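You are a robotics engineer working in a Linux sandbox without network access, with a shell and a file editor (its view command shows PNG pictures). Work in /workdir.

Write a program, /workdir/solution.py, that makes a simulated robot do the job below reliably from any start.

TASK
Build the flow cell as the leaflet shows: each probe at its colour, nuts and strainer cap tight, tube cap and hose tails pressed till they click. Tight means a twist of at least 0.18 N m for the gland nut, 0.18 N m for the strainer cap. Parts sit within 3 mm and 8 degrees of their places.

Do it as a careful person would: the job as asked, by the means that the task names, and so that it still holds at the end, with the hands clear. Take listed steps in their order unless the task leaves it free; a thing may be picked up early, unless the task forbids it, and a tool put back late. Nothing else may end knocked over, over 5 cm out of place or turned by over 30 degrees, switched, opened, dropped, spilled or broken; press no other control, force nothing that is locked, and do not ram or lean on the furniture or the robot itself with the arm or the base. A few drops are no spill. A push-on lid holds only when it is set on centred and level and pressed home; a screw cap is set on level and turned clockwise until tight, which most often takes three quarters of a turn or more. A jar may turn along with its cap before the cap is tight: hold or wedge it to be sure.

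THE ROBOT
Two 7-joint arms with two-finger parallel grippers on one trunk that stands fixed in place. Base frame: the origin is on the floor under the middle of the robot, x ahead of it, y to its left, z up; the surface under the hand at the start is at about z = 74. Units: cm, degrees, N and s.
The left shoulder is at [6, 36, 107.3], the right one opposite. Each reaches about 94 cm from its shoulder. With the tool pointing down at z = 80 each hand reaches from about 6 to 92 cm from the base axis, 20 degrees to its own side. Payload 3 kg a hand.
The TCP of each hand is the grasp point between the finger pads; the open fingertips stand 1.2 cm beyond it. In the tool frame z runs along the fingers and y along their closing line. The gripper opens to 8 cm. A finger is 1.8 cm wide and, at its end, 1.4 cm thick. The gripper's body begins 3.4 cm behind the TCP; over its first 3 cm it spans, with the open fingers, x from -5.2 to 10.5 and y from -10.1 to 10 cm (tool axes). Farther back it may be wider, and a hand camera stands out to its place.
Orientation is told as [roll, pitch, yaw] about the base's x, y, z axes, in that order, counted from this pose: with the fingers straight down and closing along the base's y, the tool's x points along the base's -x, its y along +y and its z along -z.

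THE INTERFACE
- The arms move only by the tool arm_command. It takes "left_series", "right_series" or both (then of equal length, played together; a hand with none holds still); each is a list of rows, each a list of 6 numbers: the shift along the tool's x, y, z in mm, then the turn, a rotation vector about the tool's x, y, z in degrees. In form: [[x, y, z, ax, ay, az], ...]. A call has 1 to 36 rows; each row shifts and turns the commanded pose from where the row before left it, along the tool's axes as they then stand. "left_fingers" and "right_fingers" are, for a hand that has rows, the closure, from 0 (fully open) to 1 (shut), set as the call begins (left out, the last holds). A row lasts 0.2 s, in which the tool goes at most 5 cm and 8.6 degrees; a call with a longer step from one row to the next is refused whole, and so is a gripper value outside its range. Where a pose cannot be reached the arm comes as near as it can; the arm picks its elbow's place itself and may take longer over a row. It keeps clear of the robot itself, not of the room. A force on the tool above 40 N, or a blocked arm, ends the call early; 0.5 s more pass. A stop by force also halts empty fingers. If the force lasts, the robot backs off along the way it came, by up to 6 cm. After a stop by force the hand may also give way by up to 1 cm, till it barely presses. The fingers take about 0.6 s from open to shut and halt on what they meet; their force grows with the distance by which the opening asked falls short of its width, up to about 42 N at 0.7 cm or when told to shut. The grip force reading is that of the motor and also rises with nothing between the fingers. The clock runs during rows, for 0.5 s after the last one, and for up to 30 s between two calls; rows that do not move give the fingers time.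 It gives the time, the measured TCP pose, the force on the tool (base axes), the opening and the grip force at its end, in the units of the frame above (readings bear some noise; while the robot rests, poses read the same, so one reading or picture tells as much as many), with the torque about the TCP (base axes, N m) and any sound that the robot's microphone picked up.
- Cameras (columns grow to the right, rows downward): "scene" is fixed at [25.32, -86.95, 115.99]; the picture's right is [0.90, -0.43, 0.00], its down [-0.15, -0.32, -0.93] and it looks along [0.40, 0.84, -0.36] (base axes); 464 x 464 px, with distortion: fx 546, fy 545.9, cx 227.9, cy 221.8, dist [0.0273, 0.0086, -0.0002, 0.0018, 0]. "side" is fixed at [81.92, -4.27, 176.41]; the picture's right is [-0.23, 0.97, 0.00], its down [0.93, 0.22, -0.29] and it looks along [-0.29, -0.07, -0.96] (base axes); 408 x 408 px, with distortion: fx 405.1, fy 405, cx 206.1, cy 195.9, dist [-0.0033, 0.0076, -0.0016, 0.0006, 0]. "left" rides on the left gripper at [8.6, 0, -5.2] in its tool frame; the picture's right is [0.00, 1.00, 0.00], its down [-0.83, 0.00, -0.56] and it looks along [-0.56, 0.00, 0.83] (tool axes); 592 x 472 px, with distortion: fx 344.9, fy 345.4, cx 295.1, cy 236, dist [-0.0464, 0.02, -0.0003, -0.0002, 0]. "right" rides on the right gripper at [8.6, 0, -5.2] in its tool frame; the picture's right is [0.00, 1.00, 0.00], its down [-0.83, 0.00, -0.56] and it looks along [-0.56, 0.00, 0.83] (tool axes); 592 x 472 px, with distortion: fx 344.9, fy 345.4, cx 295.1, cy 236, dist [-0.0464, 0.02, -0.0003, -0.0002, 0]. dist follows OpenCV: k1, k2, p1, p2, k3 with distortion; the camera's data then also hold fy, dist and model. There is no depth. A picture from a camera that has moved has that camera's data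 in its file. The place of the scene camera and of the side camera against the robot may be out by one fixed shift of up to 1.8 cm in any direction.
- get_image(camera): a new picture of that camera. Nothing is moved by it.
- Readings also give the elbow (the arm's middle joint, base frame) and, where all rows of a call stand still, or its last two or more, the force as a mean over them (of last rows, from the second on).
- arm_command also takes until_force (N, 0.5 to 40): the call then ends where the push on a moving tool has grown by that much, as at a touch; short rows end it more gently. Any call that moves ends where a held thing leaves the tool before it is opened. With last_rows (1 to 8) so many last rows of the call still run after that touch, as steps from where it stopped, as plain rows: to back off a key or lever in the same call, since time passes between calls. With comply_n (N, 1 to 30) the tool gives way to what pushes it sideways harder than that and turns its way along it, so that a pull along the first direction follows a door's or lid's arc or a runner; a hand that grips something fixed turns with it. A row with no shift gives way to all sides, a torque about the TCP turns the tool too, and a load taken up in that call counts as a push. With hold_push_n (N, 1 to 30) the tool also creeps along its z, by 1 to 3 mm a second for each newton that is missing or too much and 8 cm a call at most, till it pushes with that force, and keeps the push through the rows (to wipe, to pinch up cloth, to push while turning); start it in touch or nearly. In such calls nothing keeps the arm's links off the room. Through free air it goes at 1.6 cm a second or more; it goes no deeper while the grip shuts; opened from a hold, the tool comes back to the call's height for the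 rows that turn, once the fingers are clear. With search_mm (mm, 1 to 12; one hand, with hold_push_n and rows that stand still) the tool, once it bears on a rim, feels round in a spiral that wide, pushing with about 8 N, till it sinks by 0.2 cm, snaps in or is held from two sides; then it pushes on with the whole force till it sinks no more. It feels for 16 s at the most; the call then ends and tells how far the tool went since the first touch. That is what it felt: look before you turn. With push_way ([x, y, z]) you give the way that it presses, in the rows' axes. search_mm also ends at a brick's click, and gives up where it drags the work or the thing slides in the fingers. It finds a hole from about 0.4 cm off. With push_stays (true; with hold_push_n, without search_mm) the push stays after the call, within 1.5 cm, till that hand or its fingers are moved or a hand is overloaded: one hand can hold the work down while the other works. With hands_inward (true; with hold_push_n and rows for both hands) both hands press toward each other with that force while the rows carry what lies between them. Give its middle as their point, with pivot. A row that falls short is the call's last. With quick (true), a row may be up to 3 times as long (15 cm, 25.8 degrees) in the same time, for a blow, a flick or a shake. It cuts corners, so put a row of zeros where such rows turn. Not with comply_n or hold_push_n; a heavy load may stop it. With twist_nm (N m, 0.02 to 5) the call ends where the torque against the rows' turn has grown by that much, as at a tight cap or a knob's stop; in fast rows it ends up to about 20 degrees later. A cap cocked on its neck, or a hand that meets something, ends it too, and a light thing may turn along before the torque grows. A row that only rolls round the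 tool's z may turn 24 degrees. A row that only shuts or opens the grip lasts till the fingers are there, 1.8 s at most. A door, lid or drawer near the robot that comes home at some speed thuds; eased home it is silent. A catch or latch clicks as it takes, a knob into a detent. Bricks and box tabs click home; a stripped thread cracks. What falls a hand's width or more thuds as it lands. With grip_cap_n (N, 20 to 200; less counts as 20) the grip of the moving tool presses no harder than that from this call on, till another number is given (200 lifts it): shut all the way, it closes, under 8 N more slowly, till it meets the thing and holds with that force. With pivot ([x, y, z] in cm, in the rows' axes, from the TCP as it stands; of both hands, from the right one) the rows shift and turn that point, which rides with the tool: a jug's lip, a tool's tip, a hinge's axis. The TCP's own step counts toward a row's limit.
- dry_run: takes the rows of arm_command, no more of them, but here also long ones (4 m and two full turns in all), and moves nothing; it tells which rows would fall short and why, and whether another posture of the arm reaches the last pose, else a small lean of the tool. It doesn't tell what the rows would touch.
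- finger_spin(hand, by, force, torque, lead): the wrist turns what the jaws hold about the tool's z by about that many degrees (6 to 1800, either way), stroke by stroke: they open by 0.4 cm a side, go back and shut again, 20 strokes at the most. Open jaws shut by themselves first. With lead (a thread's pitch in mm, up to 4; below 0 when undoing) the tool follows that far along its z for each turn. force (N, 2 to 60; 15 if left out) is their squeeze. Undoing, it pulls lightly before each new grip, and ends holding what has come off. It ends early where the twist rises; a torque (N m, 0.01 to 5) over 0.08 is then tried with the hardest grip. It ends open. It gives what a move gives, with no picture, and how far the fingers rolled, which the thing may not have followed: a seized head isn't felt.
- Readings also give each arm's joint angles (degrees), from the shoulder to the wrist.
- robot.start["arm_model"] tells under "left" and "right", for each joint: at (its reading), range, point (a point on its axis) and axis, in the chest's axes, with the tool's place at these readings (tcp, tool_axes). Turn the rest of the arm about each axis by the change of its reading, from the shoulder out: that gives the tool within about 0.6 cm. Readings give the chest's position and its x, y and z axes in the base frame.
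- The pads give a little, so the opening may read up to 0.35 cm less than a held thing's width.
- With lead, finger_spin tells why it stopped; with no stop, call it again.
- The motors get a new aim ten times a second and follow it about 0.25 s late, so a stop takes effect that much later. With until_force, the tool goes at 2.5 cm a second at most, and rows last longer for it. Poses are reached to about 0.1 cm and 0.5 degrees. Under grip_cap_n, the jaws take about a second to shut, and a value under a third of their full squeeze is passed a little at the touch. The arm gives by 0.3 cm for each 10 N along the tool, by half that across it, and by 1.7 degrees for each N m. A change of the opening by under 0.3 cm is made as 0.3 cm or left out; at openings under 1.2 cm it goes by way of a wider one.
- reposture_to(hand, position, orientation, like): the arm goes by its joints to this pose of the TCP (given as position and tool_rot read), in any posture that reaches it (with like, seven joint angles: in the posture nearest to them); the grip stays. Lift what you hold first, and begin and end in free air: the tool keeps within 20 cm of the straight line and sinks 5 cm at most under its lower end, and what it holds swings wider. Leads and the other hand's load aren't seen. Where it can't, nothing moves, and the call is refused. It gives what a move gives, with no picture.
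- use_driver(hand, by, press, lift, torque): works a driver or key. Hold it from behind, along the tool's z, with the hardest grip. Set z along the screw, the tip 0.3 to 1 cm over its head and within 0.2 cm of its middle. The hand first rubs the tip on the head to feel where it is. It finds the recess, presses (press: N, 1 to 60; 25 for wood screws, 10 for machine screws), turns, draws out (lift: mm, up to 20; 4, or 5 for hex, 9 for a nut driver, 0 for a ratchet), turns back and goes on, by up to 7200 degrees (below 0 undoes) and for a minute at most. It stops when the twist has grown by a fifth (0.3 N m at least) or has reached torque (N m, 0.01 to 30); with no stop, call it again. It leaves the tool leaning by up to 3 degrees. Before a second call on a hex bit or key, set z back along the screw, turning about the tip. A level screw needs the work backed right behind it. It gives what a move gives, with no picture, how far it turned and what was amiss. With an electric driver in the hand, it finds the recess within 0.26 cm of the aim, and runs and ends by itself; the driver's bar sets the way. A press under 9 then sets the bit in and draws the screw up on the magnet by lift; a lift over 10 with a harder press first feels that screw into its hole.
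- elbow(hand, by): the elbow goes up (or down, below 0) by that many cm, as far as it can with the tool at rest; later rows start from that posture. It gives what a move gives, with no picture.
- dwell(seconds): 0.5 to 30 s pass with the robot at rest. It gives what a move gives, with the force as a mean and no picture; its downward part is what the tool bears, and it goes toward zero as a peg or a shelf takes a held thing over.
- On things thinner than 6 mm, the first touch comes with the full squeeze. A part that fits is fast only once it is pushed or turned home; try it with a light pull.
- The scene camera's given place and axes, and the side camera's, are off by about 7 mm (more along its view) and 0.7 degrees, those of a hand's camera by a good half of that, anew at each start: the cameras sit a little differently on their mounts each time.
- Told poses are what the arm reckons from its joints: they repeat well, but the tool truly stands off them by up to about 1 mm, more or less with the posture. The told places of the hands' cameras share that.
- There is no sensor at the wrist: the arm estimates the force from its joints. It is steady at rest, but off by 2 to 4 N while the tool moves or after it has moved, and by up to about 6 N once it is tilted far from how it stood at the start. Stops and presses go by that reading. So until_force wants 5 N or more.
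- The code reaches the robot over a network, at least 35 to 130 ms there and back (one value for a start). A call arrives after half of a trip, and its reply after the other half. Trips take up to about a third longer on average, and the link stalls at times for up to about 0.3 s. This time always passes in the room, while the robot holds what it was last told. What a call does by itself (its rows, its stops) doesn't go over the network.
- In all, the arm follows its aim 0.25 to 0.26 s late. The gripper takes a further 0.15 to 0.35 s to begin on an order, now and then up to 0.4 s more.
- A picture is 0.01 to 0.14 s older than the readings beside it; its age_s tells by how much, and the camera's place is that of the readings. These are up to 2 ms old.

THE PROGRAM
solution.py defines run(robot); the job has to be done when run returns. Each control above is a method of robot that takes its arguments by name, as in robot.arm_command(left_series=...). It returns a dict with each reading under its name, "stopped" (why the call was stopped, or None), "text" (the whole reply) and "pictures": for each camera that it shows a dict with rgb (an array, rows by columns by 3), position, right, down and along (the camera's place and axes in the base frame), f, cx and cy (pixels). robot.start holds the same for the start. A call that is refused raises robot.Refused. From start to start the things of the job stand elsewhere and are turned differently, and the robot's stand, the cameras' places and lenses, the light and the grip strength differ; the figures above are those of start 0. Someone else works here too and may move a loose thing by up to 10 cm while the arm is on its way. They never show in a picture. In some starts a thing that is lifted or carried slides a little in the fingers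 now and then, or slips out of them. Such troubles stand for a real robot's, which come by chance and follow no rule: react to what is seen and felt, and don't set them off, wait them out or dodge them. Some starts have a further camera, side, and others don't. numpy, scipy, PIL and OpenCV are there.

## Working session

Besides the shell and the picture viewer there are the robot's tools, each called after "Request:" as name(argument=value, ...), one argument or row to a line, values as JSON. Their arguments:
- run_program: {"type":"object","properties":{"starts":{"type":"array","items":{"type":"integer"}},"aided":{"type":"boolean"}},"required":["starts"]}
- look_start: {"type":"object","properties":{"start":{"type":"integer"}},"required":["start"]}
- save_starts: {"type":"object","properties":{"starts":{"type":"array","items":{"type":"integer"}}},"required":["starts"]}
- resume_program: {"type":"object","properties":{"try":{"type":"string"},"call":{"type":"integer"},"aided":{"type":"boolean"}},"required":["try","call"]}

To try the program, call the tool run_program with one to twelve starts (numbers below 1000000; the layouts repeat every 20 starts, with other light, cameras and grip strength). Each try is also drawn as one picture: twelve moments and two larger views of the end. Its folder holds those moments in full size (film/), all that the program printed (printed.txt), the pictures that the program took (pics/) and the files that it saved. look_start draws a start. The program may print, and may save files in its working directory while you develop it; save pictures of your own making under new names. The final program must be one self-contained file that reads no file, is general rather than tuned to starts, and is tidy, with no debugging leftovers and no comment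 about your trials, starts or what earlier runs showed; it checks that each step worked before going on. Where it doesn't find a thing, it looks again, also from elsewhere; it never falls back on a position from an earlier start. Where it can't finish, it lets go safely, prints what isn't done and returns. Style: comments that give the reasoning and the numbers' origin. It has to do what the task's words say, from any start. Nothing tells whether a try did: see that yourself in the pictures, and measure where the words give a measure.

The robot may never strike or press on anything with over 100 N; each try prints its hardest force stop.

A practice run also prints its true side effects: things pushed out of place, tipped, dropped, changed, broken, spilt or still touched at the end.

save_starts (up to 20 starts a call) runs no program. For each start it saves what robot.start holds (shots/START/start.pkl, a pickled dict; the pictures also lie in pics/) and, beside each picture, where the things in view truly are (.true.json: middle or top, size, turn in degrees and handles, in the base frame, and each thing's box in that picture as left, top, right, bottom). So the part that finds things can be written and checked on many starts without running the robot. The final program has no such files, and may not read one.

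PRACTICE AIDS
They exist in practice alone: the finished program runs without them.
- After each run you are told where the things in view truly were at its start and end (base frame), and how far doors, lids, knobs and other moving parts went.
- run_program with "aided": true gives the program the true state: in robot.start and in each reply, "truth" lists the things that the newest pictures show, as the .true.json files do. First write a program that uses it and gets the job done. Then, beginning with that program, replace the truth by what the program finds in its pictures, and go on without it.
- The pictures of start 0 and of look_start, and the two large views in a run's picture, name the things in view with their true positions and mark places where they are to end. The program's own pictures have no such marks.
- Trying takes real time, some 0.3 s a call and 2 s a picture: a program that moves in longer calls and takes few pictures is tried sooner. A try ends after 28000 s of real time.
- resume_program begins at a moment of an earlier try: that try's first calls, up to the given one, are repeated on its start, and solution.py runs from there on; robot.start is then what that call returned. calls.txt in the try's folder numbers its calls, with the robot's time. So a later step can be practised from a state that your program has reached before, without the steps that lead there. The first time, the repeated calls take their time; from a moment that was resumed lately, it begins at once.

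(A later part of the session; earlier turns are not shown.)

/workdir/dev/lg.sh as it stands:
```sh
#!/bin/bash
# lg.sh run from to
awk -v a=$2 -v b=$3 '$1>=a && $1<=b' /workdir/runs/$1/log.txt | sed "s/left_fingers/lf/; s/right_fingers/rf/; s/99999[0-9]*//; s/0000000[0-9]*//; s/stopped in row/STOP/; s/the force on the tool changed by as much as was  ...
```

Request:
run_program(
  starts=[120,133,135,137,138,139,122,123],
)

```text
start 120: the program ran to its end; ended at 914 s after 542 calls; force stops 0; side effects: none; picture: runs/015_start120/film.png
truly, at the start (base frame, cm): flow cell block middle [61.1, -15.4, 76.9], turned -176.0 degrees; probe seal middle [73.4, 14.3, 74.8], turned -16.0 degrees; acidity probe middle [68.1, 23.0, 78.9], turned -90.0 degrees; probe seal middle [73.3, 20.2, 74.8], turned -6.0 degrees; oxygen probe middle [68.1, 16.0, 78.9], turned -90.0 degrees; probe seal middle [50.1, 14.3, 74.8], turned -169.0 degrees; conductivity probe middle [68.1, 30.0, 78.9], turned -90.0 degrees; strainer screen middle [56.8, -46.7, 77.2], turned -89.0 degrees; sight tube middle [70.0, -39.7, 79.3], turned -100.0 degrees; meter float middle [62.7, -41.8, 75.4], turned 70.0 degrees; gland nut middle [53.4, 24.8, 75.8], turned -176.0 degrees; gland nut middle [61.5, 23.0, 75.8], turned -90.0 degrees; gland nut middle [61.5, 16.0, 75.8], turned -90.0 degrees; strainer cap middle [64.4, -34.1, 76.1], turned -100.0 degrees; tube cap middle [66.7, -47.7, 75.2], turned 179.0 degrees; hose tail middle [57.5, -27.5, 75.4], turned -160.0 degrees
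truly, at the end (base frame, cm): flow cell block middle [61.1, -15.4, 76.9], turned -176.0 degrees; probe seal middle [55.2, -16.9, 79.9], turned -84.0 degrees; acidity probe middle [67.2, -16.1, 80.9], turned -120.0 degrees; probe seal middle [61.2, -16.5, 79.9], turned -66.0 degrees; oxygen probe middle [61.2, -16.5, 80.9], turned -115.0 degrees; probe seal middle [67.1, -16.1, 79.9], turned -124.0 degrees; conductivity probe middle [55.2, -16.9, 80.9], turned -128.0 degrees; strainer screen middle [73.1, -15.6, 78.5], turned -67.0 degrees; sight tube middle [49.2, -17.3, 80.6], turned -72.0 degrees; meter float middle [49.1, -17.2, 79.3], turned 102.0 degrees; gland nut middle [61.1, -16.4, 80.2], turned 142.0 degrees; gland nut middle [55.2, -16.9, 80.2], turned -141.0 degrees; gland nut middle [67.1, -16.0, 80.2], turned -66.0 degrees; strainer cap middle [73.1, -15.6, 80.0], turned -80.0 degrees; tube cap middle [49.2, -17.3, 85.2], turned 170.0 degrees; hose tail middle [48.8, -12.3, 78.2], turned -76.0 degrees
The flow cell is built.
sim 914s calls 542 cpu 108s

start 133: the program ran to its end; ended at 967 s after 580 calls; force stops 0; side effects: none; picture: runs/015_start133/film.png
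truly, at the start (base frame, cm): flow cell block middle [70.0, 13.9, 76.9], turned -83.0 degrees; probe seal middle [61.1, 41.8, 75.3], turned 104.0 degrees; acidity probe middle [73.1, 43.0, 78.9], turned -90.0 degrees; probe seal middle [59.9, 45.8, 75.3], turned -15.0 degrees; oxygen probe middle [73.1, 36.0, 78.9], turned -90.0 degrees; probe seal middle [72.6, 56.3, 74.8], turned 101.0 degrees; conductivity probe middle [73.1, 50.0, 78.9], turned -90.0 degrees; strainer screen middle [73.2, -24.3, 77.2], turned 135.0 degrees; sight tube middle [73.1, -17.0, 79.3], turned -90.0 degrees; meter float middle [72.1, -20.8, 75.4], turned -157.0 degrees; gland nut middle [66.4, 51.6, 75.8], turned 31.0 degrees; gland nut middle [68.6, 45.1, 75.8], turned -85.0 degrees; gland nut middle [62.5, 36.9, 75.8], turned -29.0 degrees; strainer cap middle [67.6, -11.5, 76.1], turned -40.0 degrees; tube cap middle [65.4, -18.5, 75.2], turned 76.0 degrees; hose tail middle [54.8, -6.2, 75.1], turned 179.0 degrees
truly, at the end (base frame, cm): flow cell block middle [69.9, 13.9, 76.9], turned -82.0 degrees; probe seal middle [70.2, 19.9, 79.9], turned 96.0 degrees; acidity probe middle [70.2, 20.0, 80.9], turned -107.0 degrees; probe seal middle [70.9, 14.0, 79.9], turned -52.0 degrees; oxygen probe middle [71.0, 14.0, 80.9], turned -112.0 degrees; probe seal middle [71.7, 8.0, 79.9], turned 149.0 degrees; conductivity probe middle [71.7, 8.0, 80.9], turned -125.0 degrees; strainer screen middle [69.4, 25.9, 78.5], turned -135.0 degrees; sight tube middle [72.5, 2.1, 80.6], turned -85.0 degrees; meter float middle [72.4, 2.1, 79.3], turned -138.0 degrees; gland nut middle [71.7, 8.1, 80.2], turned -168.0 degrees; gland nut middle [70.9, 14.0, 80.2], turned -144.0 degrees; gland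 nut middle [70.1, 19.9, 80.2], turned -61.0 degrees; strainer cap middle [69.3, 25.9, 80.0], turned -20.0 degrees; tube cap middle [72.5, 2.1, 85.2], turned 82.0 degrees; hose tail middle [64.4, 25.2, 78.2], turned -59.0 degrees
At the nut at probe port 3: the nut slipped out of the left hand
At the hose tail at the out port: the fingers shut to 1.7 cm, but the hose tail is 0.0 wide
At the hose tail at the out port: the hands met too early
The flow cell is built.
sim 967s calls 580 cpu 100s

start 135: the program ran to its end; ended at 990 s after 586 calls; force stops 0; side effects: none; picture: runs/015_start135/film.png
truly, at the start (base frame, cm): flow cell block middle [65.6, -1.4, 76.9], turned -24.0 degrees; probe seal middle [64.9, 45.3, 74.8], turned -13.0 degrees; acidity probe middle [74.8, 28.7, 78.9], turned -93.0 degrees; probe seal middle [58.8, 21.4, 75.3], turned 80.0 degrees; oxygen probe middle [74.5, 21.7, 78.9], turned -93.0 degrees; probe seal middle [56.9, 31.8, 74.8], turned -92.0 degrees; conductivity probe middle [75.2, 35.7, 78.9], turned -93.0 degrees; strainer screen middle [58.5, -22.4, 76.7], turned -168.0 degrees; sight tube middle [75.0, -31.6, 79.3], turned -103.0 degrees; meter float middle [76.7, -21.9, 75.4], turned 21.0 degrees; gland nut middle [69.4, 35.1, 75.8], turned 102.0 degrees; gland nut middle [68.3, 29.0, 75.8], turned -93.0 degrees; gland nut middle [67.9, 22.0, 75.8], turned -93.0 degrees; strainer cap middle [68.9, -24.3, 76.1], turned -31.0 degrees; tube cap middle [64.2, -30.2, 75.2], turned 143.0 degrees; hose tail middle [63.8, -21.8, 76.7], turned -103.0 degrees
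truly, at the end (base frame, cm): flow cell block middle [65.6, -1.3, 76.9], turned -24.0 degrees; probe seal middle [66.0, -0.5, 79.9], turned -48.0 degrees; acidity probe middle [60.5, 2.0, 80.9], turned -101.0 degrees; probe seal middle [60.5, 2.0, 79.9], turned 73.0 degrees; oxygen probe middle [66.0, -0.5, 80.9], turned -105.0 degrees; conductivity probe middle [71.5, -3.0, 80.9], turned -161.0 degrees; strainer screen middle [55.0, 4.5, 78.5], turned -162.0 degrees; sight tube middle [77.0, -5.4, 80.6], turned -80.0 degrees; meter float middle [77.1, -5.3, 79.3], turned 24.0 degrees; gland nut middle [71.5, -2.9, 80.2], turned 54.0 degrees; gland nut middle [66.0, -0.4, 80.2], turned -128.0 degrees; gland nut middle [60.5, 2.0, 80.2], turned -131.0 degrees; strainer cap middle [55.0, 4.5, 80.0], turned -41.0 degrees; tube cap middle [77.0, -5.4, 85.2], turned -150.0 degrees; hose tail middle [53.0, -0.1, 78.2], turned -75.0 degrees; hose tail middle [74.9, -9.9, 78.2], turned 177.0 degrees
At the blue probe at probe port 1: the blue probe slipped out of the left hand
At the blue probe at probe port 1: the blue probe slipped out of the left hand
At the red probe at probe port 3: the red probe slipped out of the left hand
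The flow cell is built.
sim 990s calls 586 cpu 122s

start 137: the program ran to its end; ended at 945 s after 552 calls; force stops 1, the hardest at 40 N; side effects: none; picture: runs/015_start137/film.png
truly, at the start (base frame, cm): flow cell block middle [58.4, -0.5, 76.9], turned 3.0 degrees; probe seal middle [50.3, 33.2, 74.8], turned 136.0 degrees; acidity probe middle [67.9, 21.5, 78.9], turned -92.0 degrees; probe seal middle [56.7, 36.5, 74.8], turned -44.0 degrees; oxygen probe middle [67.7, 14.5, 78.9], turned -92.0 degrees; probe seal middle [53.4, 19.2, 75.3], turned -80.0 degrees; conductivity probe middle [68.2, 28.4, 78.9], turned -92.0 degrees; strainer screen middle [50.2, -23.5, 76.7], turned 136.0 degrees; sight tube middle [69.0, -38.2, 79.3], turned -91.0 degrees; meter float middle [66.5, -46.0, 75.4], turned -135.0 degrees; gland nut middle [58.2, 30.0, 75.8], turned -46.0 degrees; gland nut middle [59.7, 22.9, 75.8], turned -33.0 degrees; gland nut middle [57.1, 12.8, 75.8], turned 109.0 degrees; strainer cap middle [64.0, -32.3, 76.1], turned -61.0 degrees; tube cap middle [60.4, -47.6, 75.2], turned 82.0 degrees; hose tail middle [56.7, -27.8, 75.4], turned -83.0 degrees
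truly, at the end (base frame, cm): flow cell block middle [58.4, -0.5, 76.9], turned 3.0 degrees; acidity probe middle [52.3, 0.1, 80.9], turned -121.0 degrees; probe seal middle [58.4, 0.5, 79.9], turned -28.0 degrees; oxygen probe middle [58.4, 0.5, 80.9], turned -117.0 degrees; probe seal middle [52.3, 0.2, 79.9], turned -105.0 degrees; conductivity probe middle [64.4, 0.7, 80.9], turned -108.0 degrees; strainer screen middle [46.3, -0.1, 78.5], turned 167.0 degrees; sight tube middle [70.3, 1.1, 80.6], turned -61.0 degrees; meter float middle [70.3, 1.1, 79.3], turned -92.0 degrees; gland nut middle [58.3, 0.5, 80.2], turned -97.0 degrees; gland nut middle [64.3, 0.8, 80.2], turned -69.0 degrees; gland nut middle [52.3, 0.2, 80.2], turned 79.0 degrees; strainer cap middle [46.3, -0.1, 80.0], turned -29.0 degrees; tube cap middle [70.3, 1.1, 85.2], turned 43.0 degrees; hose tail middle [70.5, -4.0, 78.2], turned -1.0 degrees; hose tail middle [46.6, -5.1, 78.2], turned -134.0 degrees
At the hose tail at the in port: the hand met something on its way down to the hose tail
At the hose tail at the in port: the hand met something on its way down to the hose tail
The flow cell is built.
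sim 945s calls 552 cpu 136s

start 138: the program ran to its end; ended at 903 s after 537 calls; force stops 0; side effects: none; picture: runs/015_start138/film.png
truly, at the start (base frame, cm): flow cell block middle [69.6, -7.9, 76.9], turned -90.0 degrees; probe seal middle [65.5, 9.9, 74.8], turned -99.0 degrees; acidity probe middle [73.1, 23.0, 78.9], turned -90.0 degrees; probe seal middle [65.5, 36.2, 74.8], turned -164.0 degrees; oxygen probe middle [73.1, 16.0, 78.9], turned -90.0 degrees; probe seal middle [57.9, 33.4, 75.3], turned -180.0 degrees; conductivity probe middle [73.1, 30.0, 78.9], turned -90.0 degrees; strainer screen middle [74.5, -46.5, 77.2], turned 39.0 degrees; sight tube middle [73.8, -36.4, 79.3], turned -81.0 degrees; meter float middle [71.2, -30.5, 75.4], turned 137.0 degrees; gland nut middle [68.2, 28.7, 75.8], turned 63.0 degrees; gland nut middle [66.5, 23.0, 75.8], turned -90.0 degrees; gland nut middle [66.5, 16.0, 75.8], turned -90.0 degrees; strainer cap middle [66.6, -32.9, 76.1], turned -81.0 degrees; tube cap middle [69.5, -43.3, 75.2], turned 128.0 degrees; hose tail middle [61.8, -26.9, 75.5], turned -68.0 degrees
truly, at the end (base frame, cm): flow cell block middle [69.5, -7.9, 76.9], turned -90.0 degrees; acidity probe middle [70.5, -1.9, 80.9], turned -104.0 degrees; probe seal middle [70.5, -13.9, 79.9], turned -125.0 degrees; oxygen probe middle [70.5, -7.9, 80.9], turned -116.0 degrees; probe seal middle [70.6, -7.9, 79.9], turned 140.0 degrees; conductivity probe middle [70.5, -13.8, 80.9], turned -113.0 degrees; strainer screen middle [70.5, 4.2, 78.5], turned 47.0 degrees; sight tube middle [70.6, -19.9, 80.6], turned -73.0 degrees; gland nut middle [70.5, -7.9, 80.2], turned 35.0 degrees; gland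 nut middle [70.5, -13.9, 80.2], turned -98.0 degrees; gland nut middle [70.5, -1.9, 80.2], turned -117.0 degrees; strainer cap middle [70.5, 4.1, 80.0], turned -64.0 degrees; tube cap middle [70.6, -19.9, 85.2], turned 145.0 degrees; hose tail middle [65.6, -19.9, 78.2], turned 1.0 degrees; hose tail middle [65.5, 4.1, 78.2], turned -45.0 degrees; cell fittings tray middle [67.3, -37.4, 75.0], turned -81.0 degrees
The flow cell is built.
sim 903s calls 537 cpu 156s

start 139: the program ran to its end; ended at 972 s after 570 calls; force stops 0; side effects: none; picture: runs/015_start139/film.png
truly, at the start (base frame, cm): flow cell block middle [65.3, 3.3, 76.9], turned -105.0 degrees; probe seal middle [49.5, 40.6, 74.8], turned 56.0 degrees; acidity probe middle [68.1, 33.0, 78.9], turned -90.0 degrees; probe seal middle [48.2, 22.4, 74.8], turned 76.0 degrees; oxygen probe middle [68.1, 26.0, 78.9], turned -90.0 degrees; probe seal middle [73.4, 31.2, 74.8], turned -119.0 degrees; conductivity probe middle [68.1, 40.0, 78.9], turned -90.0 degrees; strainer screen middle [60.1, -32.8, 77.2], turned -19.0 degrees; sight tube middle [68.9, -27.5, 79.3], turned -88.0 degrees; meter float middle [69.2, -34.4, 75.4], turned -44.0 degrees; gland nut middle [58.5, 39.0, 75.8], turned -7.0 degrees; gland nut middle [61.5, 33.0, 75.8], turned -90.0 degrees; gland nut middle [61.9, 27.6, 75.8], turned -154.0 degrees; strainer cap middle [59.5, -24.5, 76.1], turned 177.0 degrees; tube cap middle [64.3, -36.6, 75.2], turned 92.0 degrees; hose tail middle [57.6, -18.6, 75.4], turned 126.0 degrees
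truly, at the end (base frame, cm): flow cell block middle [65.2, 3.3, 76.9], turned -105.0 degrees; acidity probe middle [67.7, 8.8, 80.9], turned -114.0 degrees; probe seal middle [64.7, -2.8, 79.9], turned 133.0 degrees; oxygen probe middle [66.3, 3.1, 80.9], turned -104.0 degrees; probe seal middle [66.3, 3.1, 79.9], turned -171.0 degrees; conductivity probe middle [64.7, -2.8, 80.9], turned -136.0 degrees; strainer screen middle [69.2, 14.7, 78.5], turned -33.0 degrees; sight tube middle [63.2, -8.5, 80.6], turned -73.0 degrees; meter float middle [63.2, -8.6, 79.3], turned -22.0 degrees; gland nut middle [66.2, 3.1, 80.2], turned -55.0 degrees; gland nut middle [64.7, -2.7, 80.2], turned -144.0 degrees; gland nut middle [67.7, 8.9, 80.2], turned 169.0 degrees; strainer cap middle [69.2, 14.7, 80.0], turned 157.0 degrees; tube cap middle [63.2, -8.5, 85.2], turned 64.0 degrees; hose tail middle [64.4, 16.0, 78.2], turned 146.0 degrees; hose tail middle [58.3, -7.3, 78.2], turned -11.0 degrees
At the hose tail at the in port: the fingers shut to 0.0 cm, but the hose tail is 1.8 wide
The flow cell is built.
sim 972s calls 570 cpu 119s

start 122: the program ran to its end; ended at 885 s after 538 calls; force stops 0; side effects: none; picture: runs/015_start122/film.png
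truly, at the start (base frame, cm): flow cell block middle [57.7, -5.5, 76.9], turned 171.0 degrees; probe seal middle [56.4, 19.1, 75.3], turned -65.0 degrees; acidity probe middle [67.2, 22.0, 78.9], turned -89.0 degrees; probe seal middle [56.4, 36.4, 74.8], turned 155.0 degrees; oxygen probe middle [67.3, 15.0, 78.9], turned -89.0 degrees; probe seal middle [51.3, 19.0, 75.3], turned 88.0 degrees; conductivity probe middle [67.1, 29.0, 78.9], turned -89.0 degrees; strainer screen middle [68.9, -35.1, 77.2], turned 12.0 degrees; sight tube middle [68.4, -39.2, 79.3], turned -86.0 degrees; meter float middle [57.3, -38.7, 75.4], turned -111.0 degrees; gland nut middle [61.7, 31.5, 75.8], turned -73.0 degrees; gland nut middle [60.6, 21.9, 75.8], turned -89.0 degrees; gland nut middle [61.9, 16.8, 75.8], turned -18.0 degrees; strainer cap middle [60.0, -33.1, 76.1], turned -50.0 degrees; tube cap middle [60.5, -44.7, 75.2], turned -163.0 degrees; hose tail middle [55.0, -24.5, 74.9], turned -85.0 degrees
truly, at the end (base frame, cm): flow cell block middle [57.7, -5.5, 76.9], turned 171.0 degrees; probe seal middle [51.7, -5.6, 79.9], turned -108.0 degrees; acidity probe middle [63.5, -7.5, 80.9], turned -117.0 degrees; probe seal middle [57.6, -6.6, 79.9], turned 144.0 degrees; oxygen probe middle [57.6, -6.6, 80.9], turned -113.0 degrees; probe seal middle [63.5, -7.5, 79.9], turned 66.0 degrees; conductivity probe middle [51.7, -5.6, 80.9], turned -120.0 degrees; strainer screen middle [69.4, -8.5, 78.5], turned 3.0 degrees; sight tube middle [45.8, -4.6, 80.6], turned -42.0 degrees; meter float middle [45.7, -4.5, 79.3], turned -62.0 degrees; gland nut middle [63.5, -7.5, 80.2], turned -115.0 degrees; gland nut middle [51.6, -5.6, 80.2], turned -61.0 degrees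; gland nut middle [57.5, -6.5, 80.2], turned -52.0 degrees; strainer cap middle [69.4, -8.5, 80.0], turned -62.0 degrees; tube cap middle [45.8, -4.6, 85.2], turned -138.0 degrees; hose tail middle [70.2, -3.5, 78.2], turned -134.0 degrees
At the tube cap at the sight port: the fingers shut to 0.0 cm, but the tube cap is 2.7 wide
The flow cell is built.
sim 885s calls 538 cpu 125s

start 123: the program ran to its end; ended at 896 s after 532 calls; force stops 1, the hardest at 40 N; side effects: none; picture: runs/015_start123/film.png
truly, at the start (base frame, cm): flow cell block middle [70.0, -6.0, 76.9], turned -89.0 degrees; probe seal middle [68.7, 22.4, 75.3], turned -117.0 degrees; acidity probe middle [73.1, 23.0, 78.9], turned -90.0 degrees; probe seal middle [57.4, 36.2, 74.8], turned 26.0 degrees; oxygen probe middle [73.1, 16.0, 78.9], turned -90.0 degrees; probe seal middle [72.8, 36.4, 74.8], turned 141.0 degrees; conductivity probe middle [73.1, 30.0, 78.9], turned -90.0 degrees; strainer screen middle [74.7, -43.6, 77.2], turned -13.0 degrees; sight tube middle [75.0, -36.6, 79.3], turned -88.0 degrees; meter float middle [65.3, -30.9, 75.4], turned 23.0 degrees; gland nut middle [67.9, 31.4, 75.8], turned 73.0 degrees; gland nut middle [62.3, 25.2, 75.8], turned -18.0 degrees; gland nut middle [67.2, 14.5, 75.8], turned 144.0 degrees; strainer cap middle [71.7, -30.5, 76.1], turned 145.0 degrees; tube cap middle [68.6, -40.3, 75.2], turned -88.0 degrees; hose tail middle [61.4, -27.1, 75.4], turned 177.0 degrees
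truly, at the end (base frame, cm): flow cell block middle [69.9, -6.0, 76.9], turned -89.0 degrees; probe seal middle [71.0, -12.0, 79.9], turned 178.0 degrees; acidity probe middle [70.8, 0.0, 80.9], turned -105.0 degrees; probe seal middle [70.8, 0.0, 79.9], turned -13.0 degrees; oxygen probe middle [71.0, -6.0, 80.9], turned -116.0 degrees; probe seal middle [71.0, -6.0, 79.9], turned 178.0 degrees; conductivity probe middle [71.0, -12.0, 80.9], turned -113.0 degrees; sight tube middle [71.3, -18.0, 80.6], turned -79.0 degrees; gland nut middle [70.9, -6.0, 80.2], turned 16.0 degrees; gland nut middle [70.8, 0.0, 80.2], turned -84.0 degrees; gland nut middle [71.1, -12.0, 80.2], turned 95.0 degrees; strainer cap middle [70.6, 6.0, 80.0], turned 106.0 degrees; tube cap middle [71.3, -18.0, 85.2], turned -42.0 degrees; hose tail middle [66.2, -18.1, 78.2], turned -15.0 degrees; hose tail middle [65.6, 5.9, 78.2], turned -88.0 degrees; cell fittings tray middle [68.4, -36.8, 75.0], turned -88.0 degrees
At the seal at probe port 1: the seal is no longer where it was
The flow cell is built.
sim 896s calls 532 cpu 101s
```

```bash
cd /workdir; for s in 133 135 137 139 122 123; do echo "== $s"; grep -n '!!' runs/015_start$s/log.txt | cut -c1-200; grep -n -i "above\|40 N\|limit" runs/015_start$s/log.txt | cut -c1-260 | head -3; done; python3 dev/stats2.py 015
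```

```text
== 133
391: 249  427.7 !! fetch the nut slipped out of the left hand
769: 513  860.9 !! fetch the fingers shut to 1.7 cm, but the hose tail is 0.0 wide
808: 541  917.6 !! hand_over the hands met too early
== 135
182: 108  201.4 !! insert the blue probe slipped out of the left hand
207: 123  232.0 !! fetch the blue probe slipped out of the left hand
311: 188  336.6 !! fetch the red probe slipped out of the left hand
== 137
666: 433  720.2 !! fetch the hand met something on its way down to the hose tail
688: 447  748.2 !! fetch the hand met something on its way down to the hose tail
664: 433  720.2     r 8 {'until_force': 10} [ 57.43 -27.45  76.36] [  -0.2    1.2 -172.8] F [-0.3  2.2 -0.4] T 0.09 g 2.99 0.2  stopped in row 8 (right hand): the force on the tool passed its limit at 40 N (the readings are from after the 
== 139
724: 478  823.4 !! fetch the fingers shut to 0.0 cm, but the hose tail is 1.8 wide
== 122
651: 423  716.4 !! fetch the fingers shut to 0.0 cm, but the tube cap is 2.7 wide
== 123
60:  34  103.7 !! fetch the seal is no longer where it was
741: 485  815.1     l 2  [65.51  6.02 79.82] [  0.   -1.9 -45.5] F [-2.7  2.5  5.1] T 0.05 g 0.82 31.3 snap stopped in row 2 (left hand): the force on the tool passed its limit at 40 N (the readings are from after the  
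== 120 ['433:snap', '478:snap', '538:snap'] maxF [(28, 538, 'press_home hose tail'), (25, 478, 'insert hose tail'), (25, 477, 'insert hose tail')]
    ['89:insert seal 0.74', '90:search insert seal', '467:insert hose tail 0.98', '468:search insert hose tail', '519:insert hose tail 0.85', '520:search insert hose tail', '530:press_home hose tail 0.74']
      1126 290 290 290 232* 24*
      1120 290 290 290 226* 24*
      1107 290 290 290 235* 2*
      1110 230 230 230 230 184* 6*
== 122 ['448:snap', '495:snap', '533:snap'] maxF [(31, 495, 'insert hose tail'), (27, 494, 'insert hose tail'), (25, 493, 'insert hose tail')]
    ['46:insert seal 0.77', '47:search insert seal', '67:insert seal 0.83', '68:search insert seal', '110:insert blue probe 4.23', '111:insert blue probe 4.21']
      1106 290 290 290 229* 7*
      1104 290 290 290 230* 4*
      1106 290 290 290 219* 17*
      1110 290 290 290 224* 16*
== 123 ['447:snap', '485:snap stopped', '526:snap'] maxF [(24, 447, 'insert tube cap'), (22, 484, 'insert hose tail'), (22, 446, 'insert tube cap')]
    ['56:insert seal 0.74', '57:search insert seal', '520:insert hose tail 1.15', '521:search insert hose tail']
      1156 290 290 290 262* 24*
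      1202 290 290 290 235* 95* 2*
      1138 290 290 290 252* 16*
      1126 290 290 290 230* 26*
== 133 ['249:thud stopped', '456:snap', '496:snap', '575:snap'] maxF [(29, 575, 'insert hose tail'), (26, 574, 'insert hose tail'), (24, 573, 'insert hose tail')]
    ['46:insert seal 0.86', '47:search insert seal', '540:hand_over left 0.81']
      1146 290 290 290 258* 18*
      1109 290 290 290 237* 2*
      1124 290 290 290 228* 26*
      1100 291 290 290 226* 3*
== 135 ['108:thud stopped', '499:snap', '522:snap', '581:snap'] maxF [(24, 581, 'insert hose tail'), (22, 522, 'insert hose tail'), (21, 580, 'insert hose tail')]
    ['46:insert seal 0.71', '47:search insert seal', '92:insert seal 0.78', '93:search insert seal', '540:put_down right 0.47']
      1120 290 290 290 243* 7*
      1115 290 290 290 241* 4*
      1196 290 290 290 228* 95* 3*
      1110 290 290 290 222* 18*
== 137 ['423:snap', '487:snap', '547:snap'] maxF [(26, 487, 'insert hose tail'), (21, 546, 'insert hose tail'), (21, 486, 'insert hose tail')]
    ['46:insert seal 0.78', '47:search insert seal', '67:insert seal 0.94', '68:search insert seal', '88:insert seal 0.84', '89:search insert seal', '433:fetch hose tail 0.48', '447:fetch hose tail 0.48', '506:put_down left 0.41']
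      1108 290 290 290 232* 6*
      1118 290 290 290 244* 4*
      1117 290 290 290 242* 5*
      1118 290 290 290 244* 4*
== 138 ['452:snap', '487:snap', '531:snap'] maxF [(26, 531, 'insert hose tail'), (25, 452, 'insert tube cap'), (24, 530, 'insert hose tail')]
    ['49:insert seal 0.53', '50:search insert seal', '112:insert blue probe 3.83', '113:insert blue probe 3.63']
      1123 290 290 290 229* 24*
      1430 290 291 290 237* 289 17* 16*
      1122 290 290 290 228* 24*
      1110 290 290 290 230* 10*
== 139 ['466:snap', '525:snap', '565:snap'] maxF [(27, 565, 'insert hose tail'), (24, 564, 'insert hose tail'), (21, 466, 'insert tube cap')]
    ['84:put_down right 0.39', '441:put_down right 0.36']
      1116 290 290 290 228* 18*
      1121 290 290 290 227* 24*
      1117 290 290 290 227* 20*
      1139 290 290 290 239* 30*
```

View /workdir/runs/015_start133/film.png

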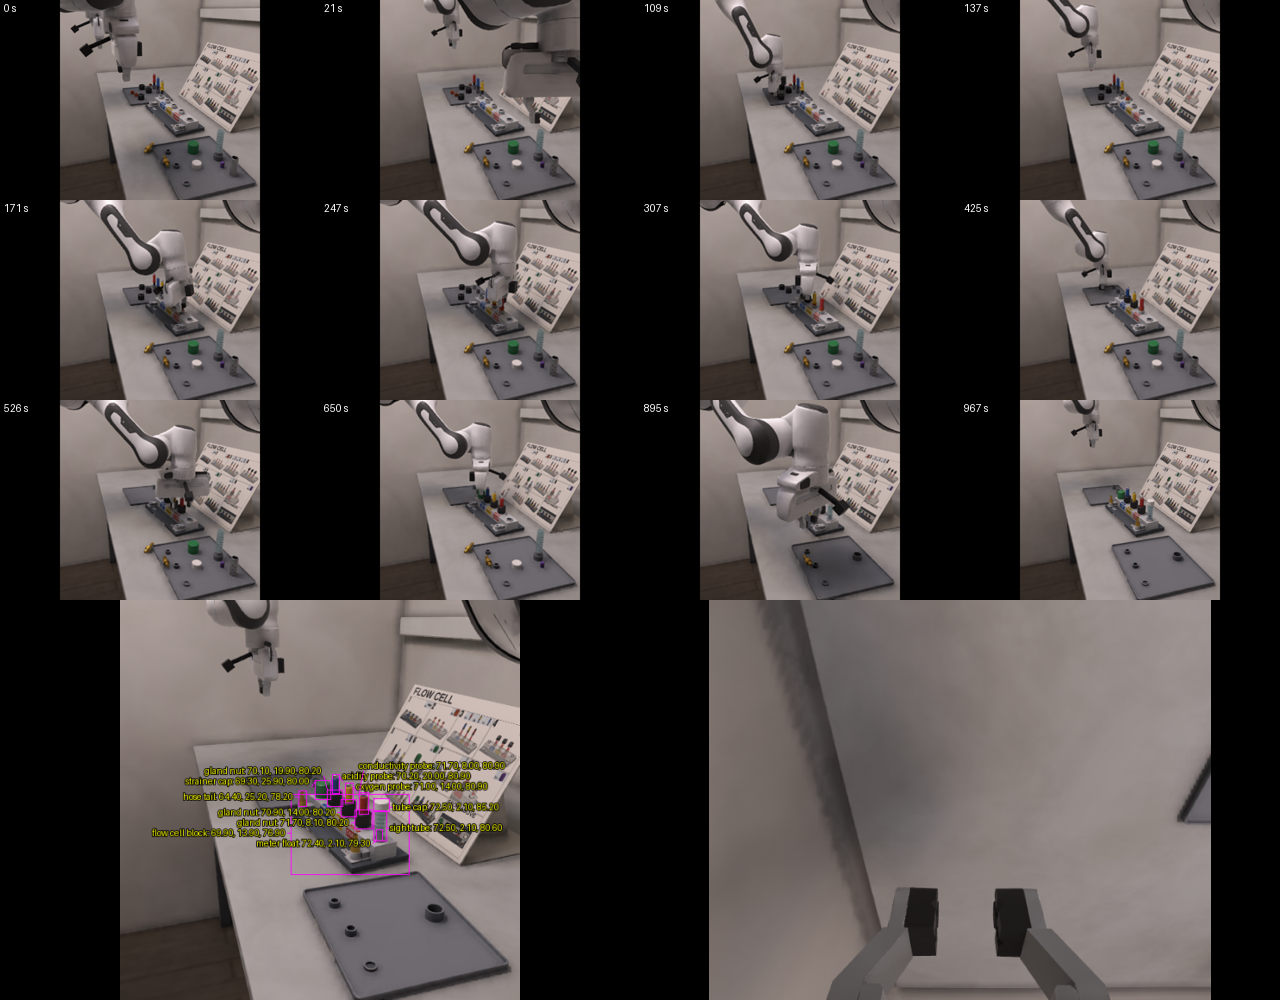

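```bash
cd /workdir && dev/lg.sh 015_start133 505 560 230
```

```text
 505 849.9 r 4 {rf: 0.625} [ 57.55 -15.18 81.67] [ 0.2 10.7 84.6] F [-0.9 -2.1 1.5] T -0.02 g 3.14 0.1 
 506 849.9 look right [ 57.64 -15.19 81.72]
 506 849.9 = relocate <hose tail [ 58.04 -16.63 75.35] ax[0.11 0.99 0.02] sh0.79>
 507 852.2 r 2 [ 57.48 -15.18 88.65] [ 0. 10.5 84.5] F [-1.9 -2.1 1.3] T 0.01 g 3.14 0.0 
 508 853.2 r 2 {rf: 0.625} [ 58.02 -15.2 88.53] [-0.6 -1.4 96. ] F [-2.2 -1. 2.8] T -0.04 g 3.14 0.1 
 509 854.5 r 4 {rf: 0.625} [ 58.06 -15.22 80.04] [-0.4 -1.3 95.8] F [ 0. -2.4 -1. ] T 0.11 g 3.14 0.1 
 510 856.7 r 8 {uf: 10} [ 58.13 -15.25 76.74] [-0.5 -1.3 95.7] F [-3.7 -0.9 6.1] T 0.02 g 3.12 0.0 
 510 856.7 = lower 0.00
 511 857.9 r 1 {cap: 200, rf: 1.0} [ 58.22 -15.25 76.75] [-0.3 -1.4 95.7] F [ 0.6 -0.1 4.8] T -0.02 g 1.66 38.2 
 512 859.0 r 3 [ 58.22 -15.25 76.75] [-0.3 -1.4 95.7] F [ 0.5 -0.1 4.9] T -0.04 g 1.66 37.6 
 513 860.9 r 1 {rf: 0.705} [ 58.22 -15.26 76.75] [-0.3 -1.4 95.7] F [-0.3 0.2 0.6] T -0.01 g 2.35 0.0 
 513 860.9 !! fetch the fingers shut to 1.7 cm, but the hose tail is 0.0 wide
 513 860.9 >> review [ 58.28 -14.44 75.4 ]
 514 862.1 r 3 [ 58.1 -15.2 88.3] [ 0.1 -1.2 95.8] F [-0.4 -0.8 1.8] T -0.07 g 2.35 0.0 
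 515 866.2 r 18 [ 57.58 -14.04 94.7 ] [ -0.4 11.9 -30. ] F [ 0.8 -1.8 1.3] T -0.07 g 2.35 0.0 
 516 866.2 look right [ 57.68 -14.04 94.75]
 517 869.3 r 12 [ 57.84 -14.85 94.81] [ 0.3 11.7 45.2] F [-1.8 -0.6 2.9] T -0.07 g 2.35 0.1 
 518 869.3 look right [ 57.93 -14.86 94.86]
 519 872.5 r 13 [ 58.58 -14.9 94.88] [ 0.2 12.4 135.3] F [-2. -2.2 1.3] T 0.12 g 2.35 0.1 
 520 872.5 look right [ 58.67 -14.9 94.93]
 520 872.5 = find_parts <hose tail [ 58.52 -16.61 75.32] ax[-0.13 0.99 0.02] sh0.74>
 520 872.5 = find_parts 
 520 872.5 >> fetch [29.2 left [ 58.07 -13.27 76.57] [-82. 1.] gap2.1] the hose tail at the out port
 521 879.2 r 17 [ 62.92 -56.94 97.93] [ 0.4 -0.1 0.2] F [-0.9 -0.3 1.7] T -0.05 g 2.35 0.0 
 522 883.9 l 21 [ 56.08 -15.45 88.67] [ 0. 12.1 -152.4] F [1.8 1.2 0. ] T -0.02 g 2.11 0.1 
 523 883.9 look left [ 56.13 -15.52 88.63]
 524 886.4 l 9 {lf: 0.7375} [ 58.02 -13.28 88.58] [ -0.2 1.2 -82.1] F [ 2.1 0.8 -0.1] T -0.08 g 2.11 0.1 
 525 887.8 l 4 {lf: 0.7375} [ 58.07 -13.25 81.66] [ -0.2 1.3 -82.4] F [1.3 1.6 0.9] T 0.07 g 2.11 0.1 
 526 887.8 look left [ 58.11 -13.3 81.61]
 526 887.8 = relocate <hose tail [ 58.49 -16.64 75.44] ax[-0.13 0.99 0.01] sh0.80>
 527 890.2 l 2 [ 57.96 -13.22 88.61] [ 0.2 1.1 -82.3] F [ 1.5 0.5 -0.4] T -0.06 g 2.11 0.0 
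 528 894.5 l 19 {lf: 0.625} [ 58.22 -15.21 88.58] [ -0.2 -0.7 120.9] F [2.5 1.4 0.7] T -0.01 g 3.0 0.0 
 529 895.9 l 4 {lf: 0.625} [ 58.3 -15.18 80.18] [ -0.1 -0.7 121.2] F [1.7 1.7 0.4] T -0.12 g 3.0 0.1 
 530 898.0 l 8 {uf: 10} [ 58.28 -15.21 76.67] [ -0.2 -0.7 121.2] F [1.8 0.5 1.8] T 0.16 g 3.0 0.0 
 530 898.0 = lower 0.00
 531 899.0 l 1 {cap: 200, lf: 1.0} [ 58.28 -15.21 76.67] [ -0.2 -0.7 121.2] F [1.8 0.7 1.8] T 0.12 g 1.82 38.4 
 532 901.0 l 7 [ 58.24 -15.15 89.35] [ -0.1 -0.8 121.2] F [2.1 1. 0.2] T -0.03 g 1.82 38.3 
 533 902.0 l 2 [ 58.24 -15.18 89.36] [ -0.2 -0.7 121.2] F [1.7 1. 0.5] T -0.01 g 1.82 37.8 
 534 902.0 look left [ 58.28 -15.23 89.3 ]
 534 902.0 = refit_held <hose tail [1.41 0. 1.14] ax[-1. 0. -0.]>
 534 902.0 >> hand_over left [9.8 right [ 61. -2.57 100.49] [ 90. -57.] gap2.3]
 535 907.5 l 22 [60.86 0.05 99.07] [ 0.6 -57. -90.6] F [ 1.3 -1.1 1.2] T -0.48 g 1.82 37.8 
 536 907.5 look left [60.9 0.01 99.02]
 536 907.5 = refit_held <hose tail [1.41 0. 1.14] ax[-1. 0. -0.]>
 537 911.7 r 13 {rf: 0.7125} [ 60.73 -12.76 107.05] [ 0. -57.3 90.1] F [-0.2 0.1 0.9] T -0.02 g 2.35 0.1 
 538 913.4 r 6 [ 60.74 -5.62 102.44] [ 0. -57.3 90.1] F [-1.7 -0.1 0.8] T -0.11 g 2.35 0.0 
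 539 913.4 look right [ 60.83 -5.62 102.49]
 540 916.0 r 9 {uf: 8} [ 60.78 -3.36 100.87] [ -0.4 -56.9 90.5] F [0.2 0.5 0.4] T 0.06 g 2.35 0.1 STOP 9 touch
 540 916.0 = lower 0.81
 541 917.6 r 5 [ 60.77 -10.94 105.82] [ -0.5 -56.8 90.5] F [-0.6 -0.3 -0.9] T 0.02 g 2.35 0.0 
 541 917.6 !! hand_over the hands met too early
 542 921.1 r 13 [ 62.83 -56.96 97.87] [ 0.3 0.1 -0.1] F [ 0. -0.8 -0.5] T 0.0 g 2.35 0.0 
 543 922.0 l 2 [60.96 0.3 98.93] [ 0.6 -56.8 -89.9] F [ 0.4 -0.1 1.2] T -0.06 g 1.8 37.9 
 544 922.0 look left [61. 0.24 98.89]
 544 922.0 = refit_held <hose tail [1.41 0. 1.14] ax[-1. 0. -0.]>
 544 922.0 >> hand_over left [9.8 right [ 61. -2.57 100.49] [ 90. -57.] gap2.3]
 545 923.7 l 3 [60.94 0.12 99.02] [ 0.3 -57.3 -90.2] F [0.7 0.4 1. ] T -0.08 g 1.8 38.0 
 546 923.7 look left [60.99 0.05 98.98]
 546 923.7 = refit_held <hose tail [1.41 0. 1.14] ax[-1. 0. -0.]>
 547 927.4 r 13 {rf: 0.7125} [ 60.81 -12.55 107.04] [ -0.3 -56.9 90. ] F [-0.2 0. 0.3] T -0.01 g 2.35 0.2 
 548 929.1 r 6 [ 60.86 -5.41 102.37] [ -0.2 -56.9 89.8] F [-1.9 1. 2.3] T -0.1 g 2.35 0.0 
 549 929.1 look right [ 60.96 -5.4 102.44]
 550 931.5 r 9 {uf: 8} [ 60.76 -2.51 100.45] [ -0.2 -56.9 90.4] F [-2.7 0.4 2.2] T -0.09 g 2.35 0.2 
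 550 931.5 = lower 0.00
 551 932.7 r 1 {cap: 200, rf: 1.0} [ 60.84 -2.62 100.42] [ -0.5 -57.4 90.6] F [0.1 0.8 1.7] T -0.07 g 0.79 37.6 
 552 933.9 l 1 {lf: 0.60875} [60.95 0.11 98.98] [ 0.3 -57.3 -90.3] F [1.6 0.8 1.8] T -0.34 g 3.14 0.1 
 553 935.4 l 5 [ 60.91 7.68 103.97] [ 0.4 -57.3 -90.3] F [ 1.4 -0.7 0.8] T -0.32 g 3.14 0.0 
 554 938.6 l 13 [62.95 57.17 98.24] [-0.1 0.1 0.1] F [ 1.8 0.7 -0.1] T -0.02 g 3.14 0.0 
 555 939.5 r 2 [ 60.79 -2.58 100.4 ] [ -0.4 -57.4 90.6] F [-0.3 2.2 0.7] T 0.09 g 0.79 38.2 
 556 939.5 look right [ 60.89 -2.57 100.48]
 556 939.5 = refit_held <hose tail [1.55 0.02 3.92] ax[-0.39 0. -0.92] sh0.62>
 556 939.5 >> insert [2.0 right [67.73 1.39 80.36] [ 60. -23.] gap2.1] the hose tail at the out port
 557 941.9 r 8 [67.6 1.4 91.44] [ -0.1 -22.6 60.1] F [-0.9 -0.4 1.1] T 0.04 g 0.79 38.1 
 558 943.4 r 4 [67.58 1.39 83.72] [ 0. -22.4 60.1] F [-3.1 -0.5 0.2] T -0.06 g 0.79 37.7 
 559 943.4 look right [67.68 1.41 83.8 ]
 559 943.4 = refit_held <hose tail [1.38 0.02 4.18] ax[-0.34 0. -0.94] sh0.63>
 559 943.4 = refit_block [70.03 13.88 0. ] fit[-0. -0.12 -0.36] sh0.67
 560 945.2 r 3 {uf: 12} [67.44 1.25 82.04] [ -0.2 -19.6 60.1] F [-1.1 -0.1 1.2] T 0.07 g 0.79 37.7 
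```

```bash
cd /workdir && dev/lg.sh 015_start137 426 470 260
```

```text
 426 708.1 r 4 [70.38 1.03 91.08] [-0.1 -1.1 44.1] F [-1.6 -0.7 -0.4] T -0.13 g 3.89 0.1 
 426 708.1 >> fetch [12.0 right [ 57.91 -27.38 75.88] [-174. 2.] gap3.0] the hose tail at the in port
 427 712.1 r 11 [ 55.58 -25.77 88.67] [ 0.2 12. 116.2] F [-1.2 0.8 0.1] T 0.04 g 3.89 0.0 
 428 712.1 look right [ 55.63 -25.77 88.67]
 429 714.5 r 9 {rf: 0.625} [ 57.83 -27.36 88.52] [ 0. 2.3 -173.6] F [-1.8 0.8 -0.1] T -0.01 g 2.99 0.1 
 430 715.9 r 4 {rf: 0.625} [ 57.86 -27.38 80.88] [ 0. 2.3 -173.8] F [-1.6 -0.3 0. ] T 0.08 g 2.99 0.1 
 431 715.9 look right [ 57.91 -27.38 80.87]
 431 715.9 = relocate <hose tail [ 58.96 -27.63 75.53] ax[-0.99 -0.12 -0.03] sh0.81>
 432 718.0 r 3 {rf: 0.625} [ 57.35 -27.47 79.4 ] [ -0.2 1.2 -172.8] F [-1.2 -0.3 -0.2] T 0.06 g 2.99 0.0 
 433 720.2 r 8 {uf: 10} [ 57.43 -27.45 76.36] [ -0.2 1.2 -172.8] F [-0.3 2.2 -0.4] T 0.09 g 2.99 0.2 STOP 8 the force on the tool passed its limit at 40 N (the readings are from after the 
 433 720.2 = lower 0.48
 433 720.2 !! fetch the hand met something on its way down to the hose tail
 433 720.2 >> review [ 56.78 -27.89 75.47]
 434 722.1 r 3 [ 57.48 -27.47 88.64] [ -0.2 1.2 -172.8] F [-0.8 0.1 -0.4] T -0.08 g 2.99 0.0 
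 435 729.7 r 31 [ 56.29 -27.44 94.89] [ -0.1 12. -45.1] F [-0.4 0.3 -0.6] T 0.0 g 2.99 0.0 
 436 729.7 look right [ 56.34 -27.44 94.89]
 437 732.7 r 12 [ 56.16 -28.11 94.96] [ 0. 11.8 30. ] F [-1. 1.3 -0.7] T 0.12 g 2.99 0.0 
 438 732.7 look right [ 56.21 -28.12 94.96]
 439 735.7 r 12 [ 56.88 -28.6 94.92] [ 0.3 11.9 105. ] F [-1. 1.1 0. ] T -0.02 g 2.99 0.1 
 440 735.7 look right [ 56.94 -28.6 94.91]
 440 735.7 = relocate <hose tail [ 48.79 -39.82 74.53] ax[ 0.77 -0.56 0.31] sh0.81>
 440 735.7 = find_parts <hose tail [ 58.98 -27.61 75.56] ax[-0.99 -0.12 -0.04] sh0.81>
 440 735.7 = find_parts 
 440 735.7 >> fetch [12.8 right [ 57.49 -27.44 75.88] [-173. 2.] gap3.0] the hose tail at the in port
 441 739.9 r 4 [ 55.71 -25.81 88.67] [ -0.2 12. 117.1] F [-1.4 0.1 0.5] T 0.13 g 2.99 0.1 
 442 739.9 look right [ 55.76 -25.8 88.66]
 443 742.3 r 9 {rf: 0.625} [ 57.43 -27.47 88.57] [ 0.1 2.2 -172.8] F [-1.8 0.9 0.5] T 0.03 g 2.99 0.0 
 444 743.6 r 4 {rf: 0.625} [ 57.44 -27.54 80.94] [ 0.2 2.2 -173. ] F [-0.3 1. -0.4] T 0.07 g 2.99 0.1 
 445 743.6 look right [ 57.49 -27.54 80.93]
 445 743.6 = relocate <hose tail [ 58.97 -27.63 75.57] ax[-0.99 -0.12 -0.04] sh0.79>
 446 745.9 r 3 {rf: 0.625} [ 57.45 -27.43 79.39] [ 0.2 2. -173.1] F [-1.2 1. 0.6] T 0.16 g 2.99 0.1 
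 447 748.2 r 8 {uf: 10} [ 57.46 -27.46 76.37] [ 0.2 2. -173.1] F [-1.7 0.4 0.7] T 0.1 g 2.99 0.2 STOP 8 touch
 447 748.2 = lower 0.48
 447 748.2 !! fetch the hand met something on its way down to the hose tail
 447 748.2 >> review [ 56.79 -27.89 75.49]
 448 749.5 r 3 [ 57.4 -27.5 88.5] [ -0.1 2. -173.1] F [-1.2 -0.4 -1.4] T 0.01 g 2.99 0.1 
 449 756.0 r 30 [ 56.33 -27.44 94.96] [ -0.1 12.1 -45.1] F [-1.1 0.9 -1.1] T -0.01 g 2.99 0.1 
 450 756.0 look right [ 56.38 -27.44 94.95]
 451 759.0 r 12 [ 56.21 -28.2 94.98] [ 0.2 11.9 30.3] F [-1.1 0.8 -0.4] T -0.02 g 2.99 0.1 
 452 759.0 look right [ 56.25 -28.2 94.97]
 453 762.1 r 12 [ 56.88 -28.4 94.91] [ 0.2 12.2 104.9] F [-1.9 0.1 -1.3] T 0.11 g 2.99 0.1 
 454 762.1 look right [ 56.93 -28.41 94.9 ]
 454 762.1 = relocate <hose tail [ 48.8 -39.81 74.55] ax[ 0.77 -0.57 0.28] sh0.79>
 454 762.1 = find_parts <hose tail [ 58.98 -27.6 75.52] ax[-0.99 -0.12 -0.04] sh0.83>
 454 762.1 = find_parts 
 454 762.1 >> fetch [13.7 right [ 49.32 -40.63 75.42] [-37. -4.] gap3.0] the hose tail at the in port
 455 767.8 r 11 [ 52.39 -39.82 88.64] [ 0.1 11.8 33.2] F [-0.3 0.8 -0.3] T 0.01 g 2.99 0.1 
 456 767.8 look right [ 52.43 -39.82 88.63]
 457 770.2 r 9 {rf: 0.625} [ 49.31 -40.64 88.53] [ 0. -4.5 -36.5] F [-1.1 1. -0.7] T -0.1 g 2.99 0.0 
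 458 771.6 r 4 {rf: 0.625} [ 49.28 -40.67 80.41] [ 0. -4.5 -36.5] F [-1.2 1.4 -1.6] T 0.14 g 2.99 0.0 
 459 771.6 look right [ 49.32 -40.68 80.4 ]
 459 771.6 = relocate <hose tail [ 48.81 -39.83 74.69] ax[ 0.78 -0.58 0.23] sh0.74>
 460 774.2 r 3 {rf: 0.625} [ 49.37 -40.61 79.21] [ 0. -1.3 -36.5] F [-1.1 1.1 -0.5] T 0.05 g 2.99 0.0 
 461 776.4 r 8 {uf: 10} [ 49.32 -40.63 75.66] [ -0.1 -1.3 -36.4] F [-1. 1.3 -0.1] T 0.15 g 2.99 0.0 
 461 776.4 = lower 0.00
 462 777.7 r 1 {cap: 200, rf: 1.0} [ 49.32 -40.64 75.66] [ -0.1 -1.3 -36.4] F [-1.1 1.2 -0.1] T 0.16 g 1.67 40.3 
 463 779.7 r 7 [ 49.26 -40.65 88.75] [ -0.1 -1.2 -36.4] F [-0.6 -0.1 -1.5] T -0.08 g 1.67 39.4 
 464 780.6 r 2 [ 49.27 -40.65 88.82] [ 0. -1.3 -36.5] F [-0.6 -0.3 -1.2] T -0.07 g 1.67 39.8 
 465 780.6 look right [ 49.31 -40.67 88.81]
 465 780.6 = refit_held <hose tail [0.92 0. 0.95] ax[-0.98 0. -0.2 ] sh0.49>
 465 780.6 >> hand_over right [9.2 left [ 61. 2.29 100.93] [-90. -45.] gap2.3]
 466 785.6 r 21 [61.17 -0.04 99.01] [ -0.3 -45.4 89.9] F [ 1.2 0.7 -1.7] T 0.22 g 1.67 40.1 
 467 785.6 look right [61.21 -0.06 99.01]
 467 785.6 = refit_held <hose tail [ 0.9 -0.01 0.96] ax[-0.98 0. -0.2 ] sh0.59>
 468 789.0 l 13 {lf: 0.7125} [ 61.1 10.86 109.42] [ 0. -45. -90.3] F [-1.7 1.3 3.4] T -0.04 g 2.25 0.0 
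 469 790.7 l 6 [ 61.08 4.86 103.45] [ -0.1 -45.1 -90.1] F [0.8 0.1 2.8] T -0.17 g 2.25 0.0 
 470 790.7 look left [ 61.18 4.81 103.5 ]
```

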